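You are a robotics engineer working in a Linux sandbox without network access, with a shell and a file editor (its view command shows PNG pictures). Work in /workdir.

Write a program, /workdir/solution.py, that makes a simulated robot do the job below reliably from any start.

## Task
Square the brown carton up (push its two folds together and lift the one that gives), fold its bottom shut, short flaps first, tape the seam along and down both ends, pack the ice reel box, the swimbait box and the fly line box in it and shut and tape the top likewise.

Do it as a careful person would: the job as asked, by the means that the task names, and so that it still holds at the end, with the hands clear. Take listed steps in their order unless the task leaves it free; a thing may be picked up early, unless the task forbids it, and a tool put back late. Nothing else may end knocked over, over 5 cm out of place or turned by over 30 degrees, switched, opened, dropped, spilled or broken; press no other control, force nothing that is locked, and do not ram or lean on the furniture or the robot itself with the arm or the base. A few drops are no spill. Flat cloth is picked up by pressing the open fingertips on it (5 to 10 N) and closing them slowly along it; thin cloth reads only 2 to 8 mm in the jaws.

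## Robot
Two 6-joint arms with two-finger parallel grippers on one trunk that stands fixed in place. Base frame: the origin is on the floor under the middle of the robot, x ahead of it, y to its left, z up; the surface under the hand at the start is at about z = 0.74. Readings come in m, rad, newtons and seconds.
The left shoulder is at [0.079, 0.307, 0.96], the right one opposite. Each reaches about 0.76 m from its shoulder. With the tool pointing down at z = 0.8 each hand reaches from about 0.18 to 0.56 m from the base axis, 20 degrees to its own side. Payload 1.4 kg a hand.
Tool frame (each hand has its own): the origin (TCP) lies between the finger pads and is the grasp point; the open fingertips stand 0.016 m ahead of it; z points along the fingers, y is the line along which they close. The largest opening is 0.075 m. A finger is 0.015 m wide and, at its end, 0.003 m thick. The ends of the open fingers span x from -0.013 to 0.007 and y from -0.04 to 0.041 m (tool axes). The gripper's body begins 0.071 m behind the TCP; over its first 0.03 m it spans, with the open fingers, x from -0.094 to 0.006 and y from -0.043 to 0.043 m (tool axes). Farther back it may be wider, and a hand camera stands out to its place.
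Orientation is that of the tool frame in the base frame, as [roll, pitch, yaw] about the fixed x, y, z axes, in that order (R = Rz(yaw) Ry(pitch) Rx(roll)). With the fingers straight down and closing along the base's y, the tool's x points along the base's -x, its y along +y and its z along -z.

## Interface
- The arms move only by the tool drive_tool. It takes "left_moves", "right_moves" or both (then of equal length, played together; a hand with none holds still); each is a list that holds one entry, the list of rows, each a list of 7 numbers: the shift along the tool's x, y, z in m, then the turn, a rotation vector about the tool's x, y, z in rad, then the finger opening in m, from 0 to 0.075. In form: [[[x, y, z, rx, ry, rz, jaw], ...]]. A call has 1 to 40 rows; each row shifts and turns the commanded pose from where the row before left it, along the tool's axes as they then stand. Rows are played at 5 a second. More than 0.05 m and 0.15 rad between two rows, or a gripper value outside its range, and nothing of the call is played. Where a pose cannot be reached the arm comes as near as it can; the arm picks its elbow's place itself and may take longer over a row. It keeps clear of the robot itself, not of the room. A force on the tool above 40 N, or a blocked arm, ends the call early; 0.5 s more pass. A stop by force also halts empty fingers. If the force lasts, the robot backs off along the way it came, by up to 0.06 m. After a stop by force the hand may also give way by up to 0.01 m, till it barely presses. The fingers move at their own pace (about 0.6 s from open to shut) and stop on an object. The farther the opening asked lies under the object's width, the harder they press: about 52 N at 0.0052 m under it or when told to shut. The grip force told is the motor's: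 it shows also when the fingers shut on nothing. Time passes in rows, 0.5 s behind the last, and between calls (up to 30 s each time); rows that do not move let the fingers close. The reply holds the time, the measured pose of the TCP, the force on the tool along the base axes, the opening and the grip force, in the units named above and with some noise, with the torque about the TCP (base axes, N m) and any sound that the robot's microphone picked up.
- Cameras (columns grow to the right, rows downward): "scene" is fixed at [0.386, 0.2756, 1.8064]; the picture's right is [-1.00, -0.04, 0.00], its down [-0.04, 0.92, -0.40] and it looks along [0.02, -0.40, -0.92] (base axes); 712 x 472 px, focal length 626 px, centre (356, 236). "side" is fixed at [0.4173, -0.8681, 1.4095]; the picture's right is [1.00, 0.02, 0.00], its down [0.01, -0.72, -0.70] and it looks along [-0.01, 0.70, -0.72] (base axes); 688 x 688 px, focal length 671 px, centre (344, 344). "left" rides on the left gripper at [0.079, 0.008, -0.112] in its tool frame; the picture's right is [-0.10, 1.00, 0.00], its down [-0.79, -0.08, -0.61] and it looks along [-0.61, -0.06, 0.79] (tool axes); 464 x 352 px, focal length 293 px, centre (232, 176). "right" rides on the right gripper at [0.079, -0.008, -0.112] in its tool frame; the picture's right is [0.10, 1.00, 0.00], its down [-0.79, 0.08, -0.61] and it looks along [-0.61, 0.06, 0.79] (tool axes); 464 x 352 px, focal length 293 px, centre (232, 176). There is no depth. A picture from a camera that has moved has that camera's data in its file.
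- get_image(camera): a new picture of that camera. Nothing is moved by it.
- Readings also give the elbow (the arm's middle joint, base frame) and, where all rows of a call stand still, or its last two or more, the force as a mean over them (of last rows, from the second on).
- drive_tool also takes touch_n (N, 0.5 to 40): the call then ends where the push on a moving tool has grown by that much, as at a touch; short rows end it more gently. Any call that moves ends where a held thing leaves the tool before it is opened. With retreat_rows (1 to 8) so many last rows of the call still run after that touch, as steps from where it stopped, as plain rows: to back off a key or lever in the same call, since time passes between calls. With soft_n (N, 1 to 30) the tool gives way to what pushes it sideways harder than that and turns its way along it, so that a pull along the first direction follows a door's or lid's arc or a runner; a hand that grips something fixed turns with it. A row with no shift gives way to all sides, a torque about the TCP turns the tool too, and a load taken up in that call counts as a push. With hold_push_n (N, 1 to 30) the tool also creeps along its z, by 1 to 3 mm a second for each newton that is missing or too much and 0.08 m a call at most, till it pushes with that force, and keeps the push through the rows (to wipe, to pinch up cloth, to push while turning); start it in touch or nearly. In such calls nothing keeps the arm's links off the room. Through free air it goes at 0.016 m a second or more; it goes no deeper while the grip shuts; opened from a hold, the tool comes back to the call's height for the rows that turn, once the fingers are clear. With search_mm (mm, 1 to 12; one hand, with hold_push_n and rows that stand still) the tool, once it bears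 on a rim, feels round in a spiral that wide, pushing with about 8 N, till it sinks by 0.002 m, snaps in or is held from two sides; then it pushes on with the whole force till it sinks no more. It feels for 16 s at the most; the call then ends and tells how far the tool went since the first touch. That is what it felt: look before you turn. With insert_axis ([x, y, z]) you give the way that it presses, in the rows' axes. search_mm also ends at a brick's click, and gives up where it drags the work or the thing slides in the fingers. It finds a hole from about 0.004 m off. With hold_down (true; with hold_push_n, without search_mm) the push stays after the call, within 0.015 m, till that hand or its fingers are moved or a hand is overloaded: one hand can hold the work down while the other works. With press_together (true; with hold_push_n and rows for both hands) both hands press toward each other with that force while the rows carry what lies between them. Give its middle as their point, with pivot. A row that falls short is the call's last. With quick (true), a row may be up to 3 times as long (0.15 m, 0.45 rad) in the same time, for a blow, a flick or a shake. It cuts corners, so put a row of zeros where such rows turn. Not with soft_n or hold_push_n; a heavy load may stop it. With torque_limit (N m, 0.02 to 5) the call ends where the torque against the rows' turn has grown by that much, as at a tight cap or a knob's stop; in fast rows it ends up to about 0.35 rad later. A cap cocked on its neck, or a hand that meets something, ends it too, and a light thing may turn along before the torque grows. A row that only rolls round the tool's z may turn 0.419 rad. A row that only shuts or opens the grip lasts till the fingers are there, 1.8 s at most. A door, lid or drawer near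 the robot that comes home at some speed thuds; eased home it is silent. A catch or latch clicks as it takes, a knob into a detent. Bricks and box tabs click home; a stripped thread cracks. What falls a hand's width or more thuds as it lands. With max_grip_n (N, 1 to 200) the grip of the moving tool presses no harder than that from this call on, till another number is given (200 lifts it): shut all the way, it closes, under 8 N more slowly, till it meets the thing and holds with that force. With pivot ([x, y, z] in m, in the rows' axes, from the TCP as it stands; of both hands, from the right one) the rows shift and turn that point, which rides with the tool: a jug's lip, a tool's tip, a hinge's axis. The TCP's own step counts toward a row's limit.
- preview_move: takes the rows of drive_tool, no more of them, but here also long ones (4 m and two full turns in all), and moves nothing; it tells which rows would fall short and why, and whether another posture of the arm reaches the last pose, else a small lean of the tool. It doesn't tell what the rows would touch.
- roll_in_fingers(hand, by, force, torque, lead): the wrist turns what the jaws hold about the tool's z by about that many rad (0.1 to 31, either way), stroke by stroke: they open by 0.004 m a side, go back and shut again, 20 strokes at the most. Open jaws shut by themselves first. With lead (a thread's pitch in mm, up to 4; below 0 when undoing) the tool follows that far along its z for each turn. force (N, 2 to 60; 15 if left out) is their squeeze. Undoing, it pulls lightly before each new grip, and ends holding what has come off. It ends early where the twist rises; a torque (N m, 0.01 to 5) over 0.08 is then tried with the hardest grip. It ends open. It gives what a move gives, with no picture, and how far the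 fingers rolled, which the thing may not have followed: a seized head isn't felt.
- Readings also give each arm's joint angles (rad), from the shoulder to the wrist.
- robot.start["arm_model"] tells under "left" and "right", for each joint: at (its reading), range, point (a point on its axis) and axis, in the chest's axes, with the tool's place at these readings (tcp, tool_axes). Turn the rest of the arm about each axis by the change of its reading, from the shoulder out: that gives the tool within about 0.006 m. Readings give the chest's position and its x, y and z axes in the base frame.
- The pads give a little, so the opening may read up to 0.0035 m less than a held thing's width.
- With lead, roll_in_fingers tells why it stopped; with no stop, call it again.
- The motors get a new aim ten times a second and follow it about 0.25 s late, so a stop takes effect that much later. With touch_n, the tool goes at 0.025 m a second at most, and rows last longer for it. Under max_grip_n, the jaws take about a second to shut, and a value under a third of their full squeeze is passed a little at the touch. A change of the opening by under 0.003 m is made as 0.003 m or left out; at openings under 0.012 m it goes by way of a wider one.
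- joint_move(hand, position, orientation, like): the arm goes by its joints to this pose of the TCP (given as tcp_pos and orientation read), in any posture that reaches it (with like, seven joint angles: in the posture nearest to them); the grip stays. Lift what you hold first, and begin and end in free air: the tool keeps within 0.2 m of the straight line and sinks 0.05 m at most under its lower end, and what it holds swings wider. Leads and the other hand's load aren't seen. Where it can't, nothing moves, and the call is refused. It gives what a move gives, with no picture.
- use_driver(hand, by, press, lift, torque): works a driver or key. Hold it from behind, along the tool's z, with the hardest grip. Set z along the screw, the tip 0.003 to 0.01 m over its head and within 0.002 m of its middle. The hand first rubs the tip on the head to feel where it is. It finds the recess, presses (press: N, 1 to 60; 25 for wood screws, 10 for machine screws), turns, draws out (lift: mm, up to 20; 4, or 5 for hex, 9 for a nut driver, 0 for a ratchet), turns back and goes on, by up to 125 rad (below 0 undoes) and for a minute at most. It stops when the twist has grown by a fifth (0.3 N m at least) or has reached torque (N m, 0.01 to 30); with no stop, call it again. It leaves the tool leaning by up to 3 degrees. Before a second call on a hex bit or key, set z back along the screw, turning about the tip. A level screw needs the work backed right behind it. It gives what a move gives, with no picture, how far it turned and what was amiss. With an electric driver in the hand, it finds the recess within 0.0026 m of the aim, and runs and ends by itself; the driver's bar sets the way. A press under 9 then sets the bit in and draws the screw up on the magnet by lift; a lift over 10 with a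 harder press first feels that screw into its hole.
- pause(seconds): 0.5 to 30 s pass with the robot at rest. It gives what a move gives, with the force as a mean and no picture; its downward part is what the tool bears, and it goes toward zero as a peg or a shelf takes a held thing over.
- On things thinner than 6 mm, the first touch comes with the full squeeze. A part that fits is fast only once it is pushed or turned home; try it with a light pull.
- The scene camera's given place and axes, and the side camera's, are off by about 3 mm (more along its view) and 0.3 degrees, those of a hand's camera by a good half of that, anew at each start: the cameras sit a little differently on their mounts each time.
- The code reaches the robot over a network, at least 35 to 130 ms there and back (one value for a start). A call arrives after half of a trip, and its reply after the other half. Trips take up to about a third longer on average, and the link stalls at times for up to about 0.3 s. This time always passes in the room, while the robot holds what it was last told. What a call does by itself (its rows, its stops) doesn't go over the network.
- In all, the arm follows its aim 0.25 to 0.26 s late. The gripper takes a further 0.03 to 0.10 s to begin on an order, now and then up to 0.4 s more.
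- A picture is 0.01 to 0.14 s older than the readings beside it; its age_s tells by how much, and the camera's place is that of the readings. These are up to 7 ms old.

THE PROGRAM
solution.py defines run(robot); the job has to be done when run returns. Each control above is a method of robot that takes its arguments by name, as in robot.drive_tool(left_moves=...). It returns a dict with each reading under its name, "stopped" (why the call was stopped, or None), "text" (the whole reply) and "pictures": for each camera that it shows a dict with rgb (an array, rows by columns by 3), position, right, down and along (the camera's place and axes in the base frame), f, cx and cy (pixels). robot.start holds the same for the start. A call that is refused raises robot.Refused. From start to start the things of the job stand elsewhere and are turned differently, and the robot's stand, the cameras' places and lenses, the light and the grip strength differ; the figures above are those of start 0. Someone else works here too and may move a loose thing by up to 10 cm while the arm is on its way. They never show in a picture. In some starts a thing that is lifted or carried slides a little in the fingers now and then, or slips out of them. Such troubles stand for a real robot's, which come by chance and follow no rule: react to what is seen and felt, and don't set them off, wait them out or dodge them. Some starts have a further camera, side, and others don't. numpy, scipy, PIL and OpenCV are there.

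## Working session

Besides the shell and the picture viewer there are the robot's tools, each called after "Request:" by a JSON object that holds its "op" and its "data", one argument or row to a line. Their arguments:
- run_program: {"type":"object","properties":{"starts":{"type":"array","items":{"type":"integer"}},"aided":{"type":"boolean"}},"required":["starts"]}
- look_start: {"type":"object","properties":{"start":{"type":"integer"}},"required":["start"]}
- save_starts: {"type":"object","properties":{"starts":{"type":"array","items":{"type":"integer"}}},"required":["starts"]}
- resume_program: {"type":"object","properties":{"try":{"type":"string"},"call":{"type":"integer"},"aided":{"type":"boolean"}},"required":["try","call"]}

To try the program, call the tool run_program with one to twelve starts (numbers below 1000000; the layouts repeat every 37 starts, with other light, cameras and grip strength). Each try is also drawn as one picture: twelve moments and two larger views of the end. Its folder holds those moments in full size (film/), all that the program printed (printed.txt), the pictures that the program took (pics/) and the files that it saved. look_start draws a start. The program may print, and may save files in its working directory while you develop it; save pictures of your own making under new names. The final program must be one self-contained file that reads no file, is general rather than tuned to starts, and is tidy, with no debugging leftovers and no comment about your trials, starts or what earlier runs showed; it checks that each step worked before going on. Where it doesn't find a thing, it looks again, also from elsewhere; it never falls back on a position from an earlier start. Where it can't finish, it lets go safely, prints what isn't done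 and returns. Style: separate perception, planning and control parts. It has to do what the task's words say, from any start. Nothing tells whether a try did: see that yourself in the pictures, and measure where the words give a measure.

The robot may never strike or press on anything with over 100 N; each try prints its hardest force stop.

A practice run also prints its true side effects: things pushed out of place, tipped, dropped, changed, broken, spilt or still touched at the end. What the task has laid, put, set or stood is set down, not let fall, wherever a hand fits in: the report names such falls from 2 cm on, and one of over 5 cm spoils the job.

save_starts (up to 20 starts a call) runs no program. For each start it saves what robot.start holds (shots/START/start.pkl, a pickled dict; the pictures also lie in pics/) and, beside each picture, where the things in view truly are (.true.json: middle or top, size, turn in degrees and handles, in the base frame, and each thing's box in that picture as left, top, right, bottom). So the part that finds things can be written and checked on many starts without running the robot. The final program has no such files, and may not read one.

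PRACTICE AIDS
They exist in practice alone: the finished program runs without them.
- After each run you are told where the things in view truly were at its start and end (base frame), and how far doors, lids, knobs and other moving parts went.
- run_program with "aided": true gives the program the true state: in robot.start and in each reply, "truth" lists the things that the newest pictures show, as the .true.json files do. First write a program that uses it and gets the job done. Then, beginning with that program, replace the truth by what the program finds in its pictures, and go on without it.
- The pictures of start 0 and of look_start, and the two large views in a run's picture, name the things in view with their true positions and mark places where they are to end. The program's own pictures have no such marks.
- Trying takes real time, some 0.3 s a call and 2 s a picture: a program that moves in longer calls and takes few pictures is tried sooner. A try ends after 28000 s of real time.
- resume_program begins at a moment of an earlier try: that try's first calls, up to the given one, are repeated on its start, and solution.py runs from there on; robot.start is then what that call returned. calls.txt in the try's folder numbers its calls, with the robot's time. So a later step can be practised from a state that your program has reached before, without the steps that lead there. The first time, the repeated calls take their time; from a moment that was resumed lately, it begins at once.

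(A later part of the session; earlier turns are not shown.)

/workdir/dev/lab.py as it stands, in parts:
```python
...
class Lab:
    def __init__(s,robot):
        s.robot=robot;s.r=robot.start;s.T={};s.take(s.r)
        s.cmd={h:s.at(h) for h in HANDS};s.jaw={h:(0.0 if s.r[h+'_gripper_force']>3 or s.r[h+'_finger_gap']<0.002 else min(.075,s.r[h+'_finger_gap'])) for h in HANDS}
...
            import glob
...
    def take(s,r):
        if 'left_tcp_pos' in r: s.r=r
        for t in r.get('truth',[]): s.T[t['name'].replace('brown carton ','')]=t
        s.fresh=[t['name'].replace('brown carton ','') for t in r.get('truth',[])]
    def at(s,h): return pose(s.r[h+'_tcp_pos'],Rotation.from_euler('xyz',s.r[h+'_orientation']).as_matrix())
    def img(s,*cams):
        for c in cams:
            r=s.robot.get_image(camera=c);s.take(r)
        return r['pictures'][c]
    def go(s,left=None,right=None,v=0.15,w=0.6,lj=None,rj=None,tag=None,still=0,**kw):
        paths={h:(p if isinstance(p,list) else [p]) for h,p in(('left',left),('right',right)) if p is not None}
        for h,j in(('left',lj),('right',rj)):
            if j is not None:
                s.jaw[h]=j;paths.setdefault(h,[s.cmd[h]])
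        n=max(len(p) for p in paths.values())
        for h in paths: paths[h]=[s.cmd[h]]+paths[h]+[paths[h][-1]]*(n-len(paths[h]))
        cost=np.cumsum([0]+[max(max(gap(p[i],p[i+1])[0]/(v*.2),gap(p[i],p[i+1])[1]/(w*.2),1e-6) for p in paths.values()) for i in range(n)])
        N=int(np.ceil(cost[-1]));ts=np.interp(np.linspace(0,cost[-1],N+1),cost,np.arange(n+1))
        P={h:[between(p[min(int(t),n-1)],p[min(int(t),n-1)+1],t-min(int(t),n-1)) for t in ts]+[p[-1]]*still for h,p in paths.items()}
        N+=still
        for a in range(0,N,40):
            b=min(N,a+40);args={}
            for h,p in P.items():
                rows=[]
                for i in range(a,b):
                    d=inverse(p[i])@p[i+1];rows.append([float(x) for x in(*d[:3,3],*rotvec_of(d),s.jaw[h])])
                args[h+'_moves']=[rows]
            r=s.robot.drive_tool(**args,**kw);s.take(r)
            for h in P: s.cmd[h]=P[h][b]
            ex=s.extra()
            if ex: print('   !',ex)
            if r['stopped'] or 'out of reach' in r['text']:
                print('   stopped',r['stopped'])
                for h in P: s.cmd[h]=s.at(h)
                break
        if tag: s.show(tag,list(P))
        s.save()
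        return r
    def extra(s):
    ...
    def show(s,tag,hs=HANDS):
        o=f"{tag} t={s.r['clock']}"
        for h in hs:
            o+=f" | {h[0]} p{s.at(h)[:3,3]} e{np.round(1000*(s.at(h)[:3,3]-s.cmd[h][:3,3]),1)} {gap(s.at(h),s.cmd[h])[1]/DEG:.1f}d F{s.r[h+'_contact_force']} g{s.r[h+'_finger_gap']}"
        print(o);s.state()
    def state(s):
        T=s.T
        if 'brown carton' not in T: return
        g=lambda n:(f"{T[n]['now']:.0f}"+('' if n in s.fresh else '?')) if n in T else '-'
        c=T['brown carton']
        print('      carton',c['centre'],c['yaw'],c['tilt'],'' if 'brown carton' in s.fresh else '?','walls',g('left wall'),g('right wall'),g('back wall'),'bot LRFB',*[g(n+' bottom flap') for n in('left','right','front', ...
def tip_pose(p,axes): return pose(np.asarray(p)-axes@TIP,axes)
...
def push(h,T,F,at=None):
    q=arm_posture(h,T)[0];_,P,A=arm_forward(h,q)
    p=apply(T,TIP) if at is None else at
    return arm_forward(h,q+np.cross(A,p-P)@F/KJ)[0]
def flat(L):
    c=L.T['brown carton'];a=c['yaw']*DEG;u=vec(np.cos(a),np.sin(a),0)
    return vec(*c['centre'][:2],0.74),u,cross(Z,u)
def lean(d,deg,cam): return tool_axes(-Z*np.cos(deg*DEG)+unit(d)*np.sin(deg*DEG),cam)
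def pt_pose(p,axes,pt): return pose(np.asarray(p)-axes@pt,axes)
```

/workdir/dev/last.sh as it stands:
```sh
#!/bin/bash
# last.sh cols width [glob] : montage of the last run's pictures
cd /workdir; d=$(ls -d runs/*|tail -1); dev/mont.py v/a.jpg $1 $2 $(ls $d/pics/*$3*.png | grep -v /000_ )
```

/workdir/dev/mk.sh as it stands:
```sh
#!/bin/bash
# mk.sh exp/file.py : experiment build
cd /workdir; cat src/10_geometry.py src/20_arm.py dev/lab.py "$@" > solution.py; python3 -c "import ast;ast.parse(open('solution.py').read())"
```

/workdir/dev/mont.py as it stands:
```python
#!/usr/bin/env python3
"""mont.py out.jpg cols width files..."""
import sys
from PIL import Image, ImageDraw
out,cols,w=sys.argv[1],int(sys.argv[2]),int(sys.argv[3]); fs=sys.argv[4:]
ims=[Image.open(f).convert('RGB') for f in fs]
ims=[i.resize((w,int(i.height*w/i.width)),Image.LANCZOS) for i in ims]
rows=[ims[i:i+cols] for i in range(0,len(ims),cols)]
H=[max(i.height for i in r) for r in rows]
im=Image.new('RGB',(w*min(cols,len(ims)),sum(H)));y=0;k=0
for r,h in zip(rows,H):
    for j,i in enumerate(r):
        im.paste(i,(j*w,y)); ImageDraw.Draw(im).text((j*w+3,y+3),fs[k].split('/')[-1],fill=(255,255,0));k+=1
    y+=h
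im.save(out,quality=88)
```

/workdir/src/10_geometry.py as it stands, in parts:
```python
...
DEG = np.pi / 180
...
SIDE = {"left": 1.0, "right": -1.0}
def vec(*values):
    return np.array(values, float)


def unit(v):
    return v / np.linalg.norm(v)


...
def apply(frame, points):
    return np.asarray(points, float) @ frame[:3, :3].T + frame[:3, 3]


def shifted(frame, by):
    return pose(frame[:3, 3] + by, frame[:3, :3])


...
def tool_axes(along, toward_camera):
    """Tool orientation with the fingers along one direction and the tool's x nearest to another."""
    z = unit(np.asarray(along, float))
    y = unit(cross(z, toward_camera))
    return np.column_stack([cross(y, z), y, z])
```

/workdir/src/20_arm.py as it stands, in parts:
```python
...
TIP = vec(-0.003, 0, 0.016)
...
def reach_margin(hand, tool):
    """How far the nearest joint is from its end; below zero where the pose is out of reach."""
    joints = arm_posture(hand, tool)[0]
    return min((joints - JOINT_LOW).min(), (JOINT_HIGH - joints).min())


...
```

```bash
cd /workdir
python3 - <<'E'
s=open('/workdir/dev/lab.py').read()
s=s.replace("""    def take(s,r):
""","""        s.mem={};s.log={}
        if s.r['clock']>0:
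            import glob
            for f in sorted(glob.glob('/workdir/runs/*/lab.pkl'))[::-1]:
                d=pickle.load(open(f,'rb'))
                if s.key() in d: s.cmd,s.jaw,s.T,s.mem=pickle.loads(d[s.key()]);print('resumed',f);break
            else: print('NO SAVED STATE')
    def key(s): return (s.r['clock'],*np.round(s.r['right_tcp_pos'],2),*np.round(s.r['left_tcp_pos'],2))
    def save(s):
        s.log[s.key()]=pickle.dumps((s.cmd,s.jaw,s.T,s.mem));pickle.dump(s.log,open('lab.pkl','wb'))
    def take(s,r):
""")
s=s.replace("        if tag: s.show(tag,list(P))\n","        if tag: s.show(tag,list(P))\n        s.save()\n")
open('/workdir/dev/lab.py','w').write(s)
E
cat > exp/sq7.py <<'E'
def run(robot):
    L=Lab(robot)
    tl,tr,hr=35,20,0.008
    o,u,n=flat(L)
    lf=o-0.11*u;hinge=o+0.11*u;rf=o+0.26*u
    Rl=lean(u,tl,-n);Rr=lean(-u,tr,-n);pt=vec(-0.003,-np.sign(Rr[2,1])*0.0375,0.016)
    PL=lambda d,z:tip_pose(lf-d*u+z*Z,Rl)
    PR=lambda d,z:pt_pose(rf+d*u+z*Z,Rr,pt)
    L.go(left=[PL(.02,.11),PL(.02,.02)],right=[PR(.015,.11),PR(.015,.02)],lj=0,rj=0.075)
    L.go(left=PL(.02,-.005),right=PR(.015,-.003),v=0.04)
    zl=apply(L.at('left'),TIP)[2]-.74;zr=apply(L.at('right'),pt)[2]-.74
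    L.go(left=[PL(.02,zl+.001),PL(.004,zl+.001),push('left',PL(.004,zl),-8*Z)],right=PR(.015,zr+hr),v=0.04)
    def arc(a,F):
        T=PR(-.006-0.15*(1-np.cos(a*DEG)),zr+hr-.005+0.15*np.sin(a*DEG));d=unit(lf-apply(T,pt))
        return push('left',PL(.004,zl),0.85*F*u-8*Z),push('right',T,F*d,apply(T,pt))
    def go(seq,tag):
        P=[arc(*s) for s in seq];L.go(left=[p[0] for p in P],right=[p[1] for p in P],v=0.05,tag=tag)
    go([(2,0),(2,4),(2,26)],'sq')
    go([(6,26),(10,14),(15,6)],'15')
    go([(22,4),(30,2)],'30')
    go([(40,1),(50,0)],'50')
    go([(60,0),(70,0)],'70')
    go([(80,0),(90,0)],'90');L.img('side')
    go([(100,0)],'100');L.img('side')
    go([(90,0),(80,0),(70,0)],'70')
    go([(60,0),(50,0)],'50')
    L.go(right=shifted(L.cmd['right'],0.05*u+0.03*Z),tag='off')
    for i in range(2):L.take(robot.pause(seconds=5));L.state()
    L.img('side')
E
dev/mk.sh exp/sq7.py
```

```text
(no output)
```

Request:
{"op": "run_program", "data": {
  "starts": [5],
  "aided": true
}}

```text
start 5: the program ran to its end; ended at 36 s after 18 calls; force stops 0; side effects: none; picture: runs/011_start5/film.png
truly, at the start (base frame, m): brown carton middle [0.411, -0.037, 0.742], turned -76.0 degrees; ice reel box middle [0.404, 0.22, 0.76], turned -75.0 degrees; brown carton inside top [0.367, -0.048, 0.818], turned -76.0 degrees; swimbait box middle [0.392, 0.356, 0.755], turned 152.0 degrees; fly line box middle [0.561, 0.262, 0.757], turned 23.0 degrees; brown carton left bottom flap middle [0.32, -0.024, 0.748], turned to 0.0 degrees (shut 90.0, open 0.0); brown carton front bottom flap middle [0.325, -0.059, 0.742], turned to 0.0 degrees (shut 90.0, open 0.0); brown carton left wall middle [0.402, -0.003, 0.748], turned to 2.0 degrees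 (shut 90.0, open 0.0); brown carton back bottom flap middle [0.362, -0.205, 0.751], turned to 0.0 degrees (shut 90.0, open 0.0); brown carton left top flap middle [0.484, 0.018, 0.748], turned to 0.0 degrees (shut 90.0, open 0.0); brown carton back wall middle [0.448, -0.183, 0.751], turned to 178.0 degrees (shut 90.0, open 0.0); brown carton right bottom flap middle [0.374, -0.238, 0.744], turned to -0.0 degrees (shut 90.0, open 0.0); brown carton front top flap middle [0.497, -0.015, 0.742], turned to 0.0 degrees (shut 90.0, open 0.0); brown carton right wall middle [0.456, -0.217, 0.744], turned to 2.0 degrees (shut 90.0, open 0.0); brown carton back top flap middle [0.534, -0.161, 0.751], turned to 0.0 degrees (shut 90.0, open 0.0); brown carton right top flap middle [0.539, -0.196, 0.744], turned to -0.0 degrees (shut 90.0, open 0.0)
truly, at the end (base frame, m): brown carton middle [0.41, -0.032, 0.742], turned -75.0 degrees; ice reel box middle [0.404, 0.22, 0.76], turned -75.0 degrees; brown carton inside top [0.367, -0.044, 0.818], turned -75.0 degrees; swimbait box middle [0.392, 0.356, 0.755], turned 152.0 degrees; fly line box middle [0.561, 0.262, 0.757], turned 23.0 degrees; brown carton left wall middle [0.397, 0.019, 0.793], turned to 39.1 degrees (shut 90.0, open 0.0); brown carton left bottom flap middle [0.314, -0.003, 0.793], turned to 0.0 degrees (shut 90.0, open 0.0); brown carton left top flap middle [0.479, 0.04, 0.793], turned to 0.0 degrees (shut 90.0, open 0.0); brown carton back wall middle [0.439, -0.145, 0.84], turned to 140.9 degrees (shut 90.0, open 0.0); brown carton right wall middle [0.453, -0.196, 0.79], turned to 39.1 degrees (shut 90.0, open 0.0); brown carton front bottom flap middle [0.324, -0.055, 0.742], turned to 0.0 degrees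 (shut 90.0, open 0.0); brown carton front top flap middle [0.496, -0.01, 0.742], turned to -0.0 degrees (shut 90.0, open 0.0); brown carton back bottom flap middle [0.353, -0.167, 0.84], turned to 0.0 degrees (shut 90.0, open 0.0); brown carton right bottom flap middle [0.371, -0.218, 0.789], turned to -0.0 degrees (shut 90.0, open 0.0); brown carton back top flap middle [0.525, -0.123, 0.84], turned to 0.0 degrees (shut 90.0, open 0.0); brown carton right top flap middle [0.535, -0.175, 0.789], turned to -0.0 degrees (shut 90.0, open 0.0)
truly, parts that move: brown carton left bottom flap turns from 90 (shut) to 0 (open) degrees: 0 at the start, 0 to 0 on the way, 0 at the end; brown carton front bottom flap turns from 90 (shut) to 0 (open) degrees: 0 at the start, 0 to 0 on the way, 0 at the end; brown carton left wall turns from 90 (shut) to 0 (open) degrees: 2 at the start, 2 to 99.2 on the way, 39.1 at the end; brown carton back bottom flap turns from 90 (shut) to 0 (open) degrees: 0 at the start, 0 to 0 on the way, 0 at the end; brown carton left top flap turns from 90 (shut) to 0 (open) degrees: 0 at the start, 0 to 0 on the way, 0 at the end; brown carton back wall turns from 90 (shut) to 0 (open) degrees: 178 at the start, 80.8 to 178 on the way, 140.9 at the end; brown carton right bottom flap turns from 90 (shut) to 0 (open) degrees: -0 at the start, -0 to -0 on the way, -0 at the end; brown carton front top flap turns from 90 (shut) to 0 (open) degrees: 0 at the start, 0 to 0 on the way, -0 at the end
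7 -27.5] 17.7d F[3.9, -18.9, 0.5] g0.0751
      carton [0.409, -0.032, 0.742] -75.0 0  walls 2 2 178 bot LRFB 0 -0 0 0 top 0 -0 0? 0
15 t=11.3 | l p[0.376 0.083 0.751] e[-4.5  0.2  3.3] 1.6d F[-1.7, 5.8, 9.7] g0.0 | r p[ 0.462 -0.249  0.809] e[  6.5 -13.1  -6.6] 4.1d F[1.6, -4.0, -1.1] g0.075
      carton [0.409, -0.032, 0.746] -75.0 2  walls 8 8 172 bot LRFB 0 -0 0 0 top 0 -0 0? 0
30 t=12.7 | l p[0.376 0.084 0.75 ] e[-0.1 -5.   6.9] 2.4d F[-0.2, 3.5, 9.2] g0.0 | r p[ 0.462 -0.243  0.843] e[  5.8 -11.9  -6. ] 3.3d F[2.2, -3.9, 0.2] g0.075
      carton [0.409, -0.031, 0.757] -75.0 8  walls 8 8 172 bot LRFB 0 -0 0 0 top 0 -0 0 0
50 t=14.4 | l p[0.376 0.084 0.75 ] e[ 2.  -7.7  8.6] 3.0d F[-0.9, 2.7, 8.3] g0.0 | r p[ 0.461 -0.228  0.879] e[ 12.  -24.4  -8.5] 7.1d F[2.2, -9.1, 2.2] g0.075
      carton [0.41, -0.028, 0.769] -74.0 14  walls 8 8 172 bot LRFB 0 -0 0 0 top 0 -0 0 0
70 t=16.2 | l p[0.376 0.084 0.75 ] e[ 2.  -7.8  8.7] 3.0d F[-1.6, 4.3, 8.5] g0.0 | r p[ 0.442 -0.17   0.908] e[  3.5 -10.3  -5. ] 2.5d F[0.6, -2.3, 0.6] g0.075
      carton [0.411, -0.032, 0.743] -75.0 0  walls 65 65 115 bot LRFB 0 -0 0 0 top 0 -0 0 0
90 t=18.0 | l p[0.376 0.084 0.75 ] e[ 2.1 -7.8  8.7] 3.0d F[-0.9, 2.7, 10.5] g0.0 | r p[ 0.428 -0.117  0.921] e[ 2.4 -6.7 -1. ] 2.0d F[-0.4, -2.6, 1.5] g0.075
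      carton [0.411, -0.033, 0.743] -75.0 1  walls 88 88 92 bot LRFB 0 -0 0 0 top 0 -0 0 0
100 t=19.4 | l p[0.376 0.084 0.75 ] e[ 2.1 -7.8  8.7] 3.0d F[-0.5, 4.5, 10.3] g0.0 | r p[ 0.421 -0.09   0.921] e[ 1.5 -5.2  0.6] 1.3d F[1.8, -0.7, 2.8] g0.075
      carton [0.411, -0.033, 0.743] -75.0 1  walls 99 99 81 bot LRFB 0 -0 0 0 top 0 -0 0 0
70 t=21.7 | l p[0.376 0.084 0.75 ] e[ 2.1 -7.9  8.7] 3.0d F[-1.5, 4.4, 11.0] g0.0 | r p[ 0.44  -0.162  0.913] e[ 1.  -2.  -0.2] 0.6d F[0.6, -0.8, -0.2] g0.075
      carton [0.41, -0.033, 0.742] -75.0 0  walls 70 70 110 bot LRFB 0 -0 0 0 top 0 -0 0 0
50 t=23.6 | l p[0.376 0.084 0.75 ] e[ 2.1 -7.9  8.7] 3.0d F[-0.4, 3.6, 9.4] g0.0 | r p[ 0.449 -0.205  0.888] e[-0.9 -1.9  0.5] 0.4d F[-0.8, -0.6, -0.2] g0.075
      carton [0.41, -0.032, 0.742] -75.0 0  walls 50 50 130 bot LRFB 0 -0 0 0 top 0 -0 0 0
off t=24.8 | r p[ 0.461 -0.254  0.916] e[-1.  -2.2 -1. ] 0.3d F[-2.0, 0.3, 0.3] g0.075
      carton [0.41, -0.032, 0.742] -75.0 0  walls 39 39 141 bot LRFB 0 -0 0 0 top 0 -0 -0 0
      carton [0.41, -0.032, 0.742] -75.0 0  walls 39 39 141 bot LRFB 0 -0 0 0 top 0 -0 -0 0
      carton [0.41, -0.032, 0.742] -75.0 0  walls 39 39 141 bot LRFB 0 -0 0 0 top 0 -0 -0 0
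```

```bash
cd /workdir; dev/last.sh 3 600 side
```

```text
(no output)
```

View /workdir/v/a.jpg

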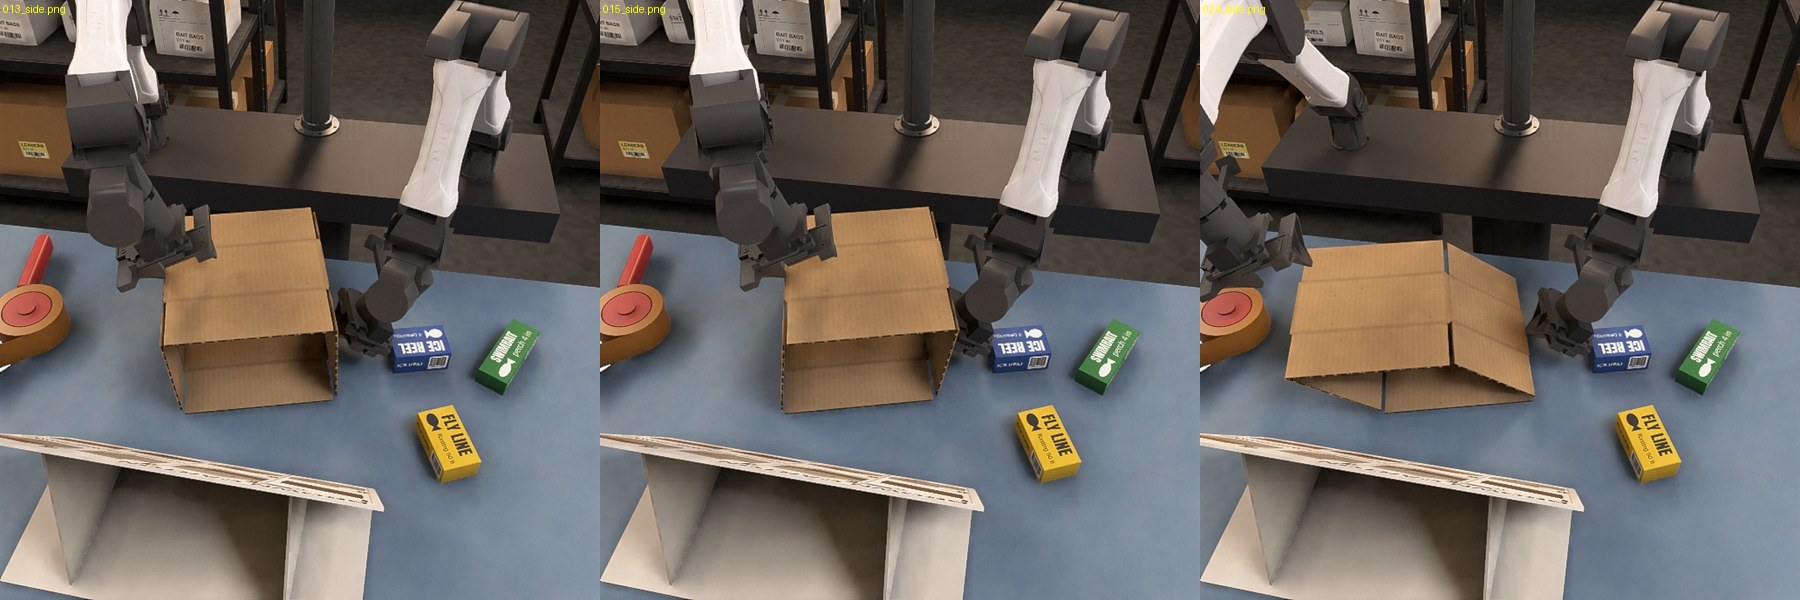

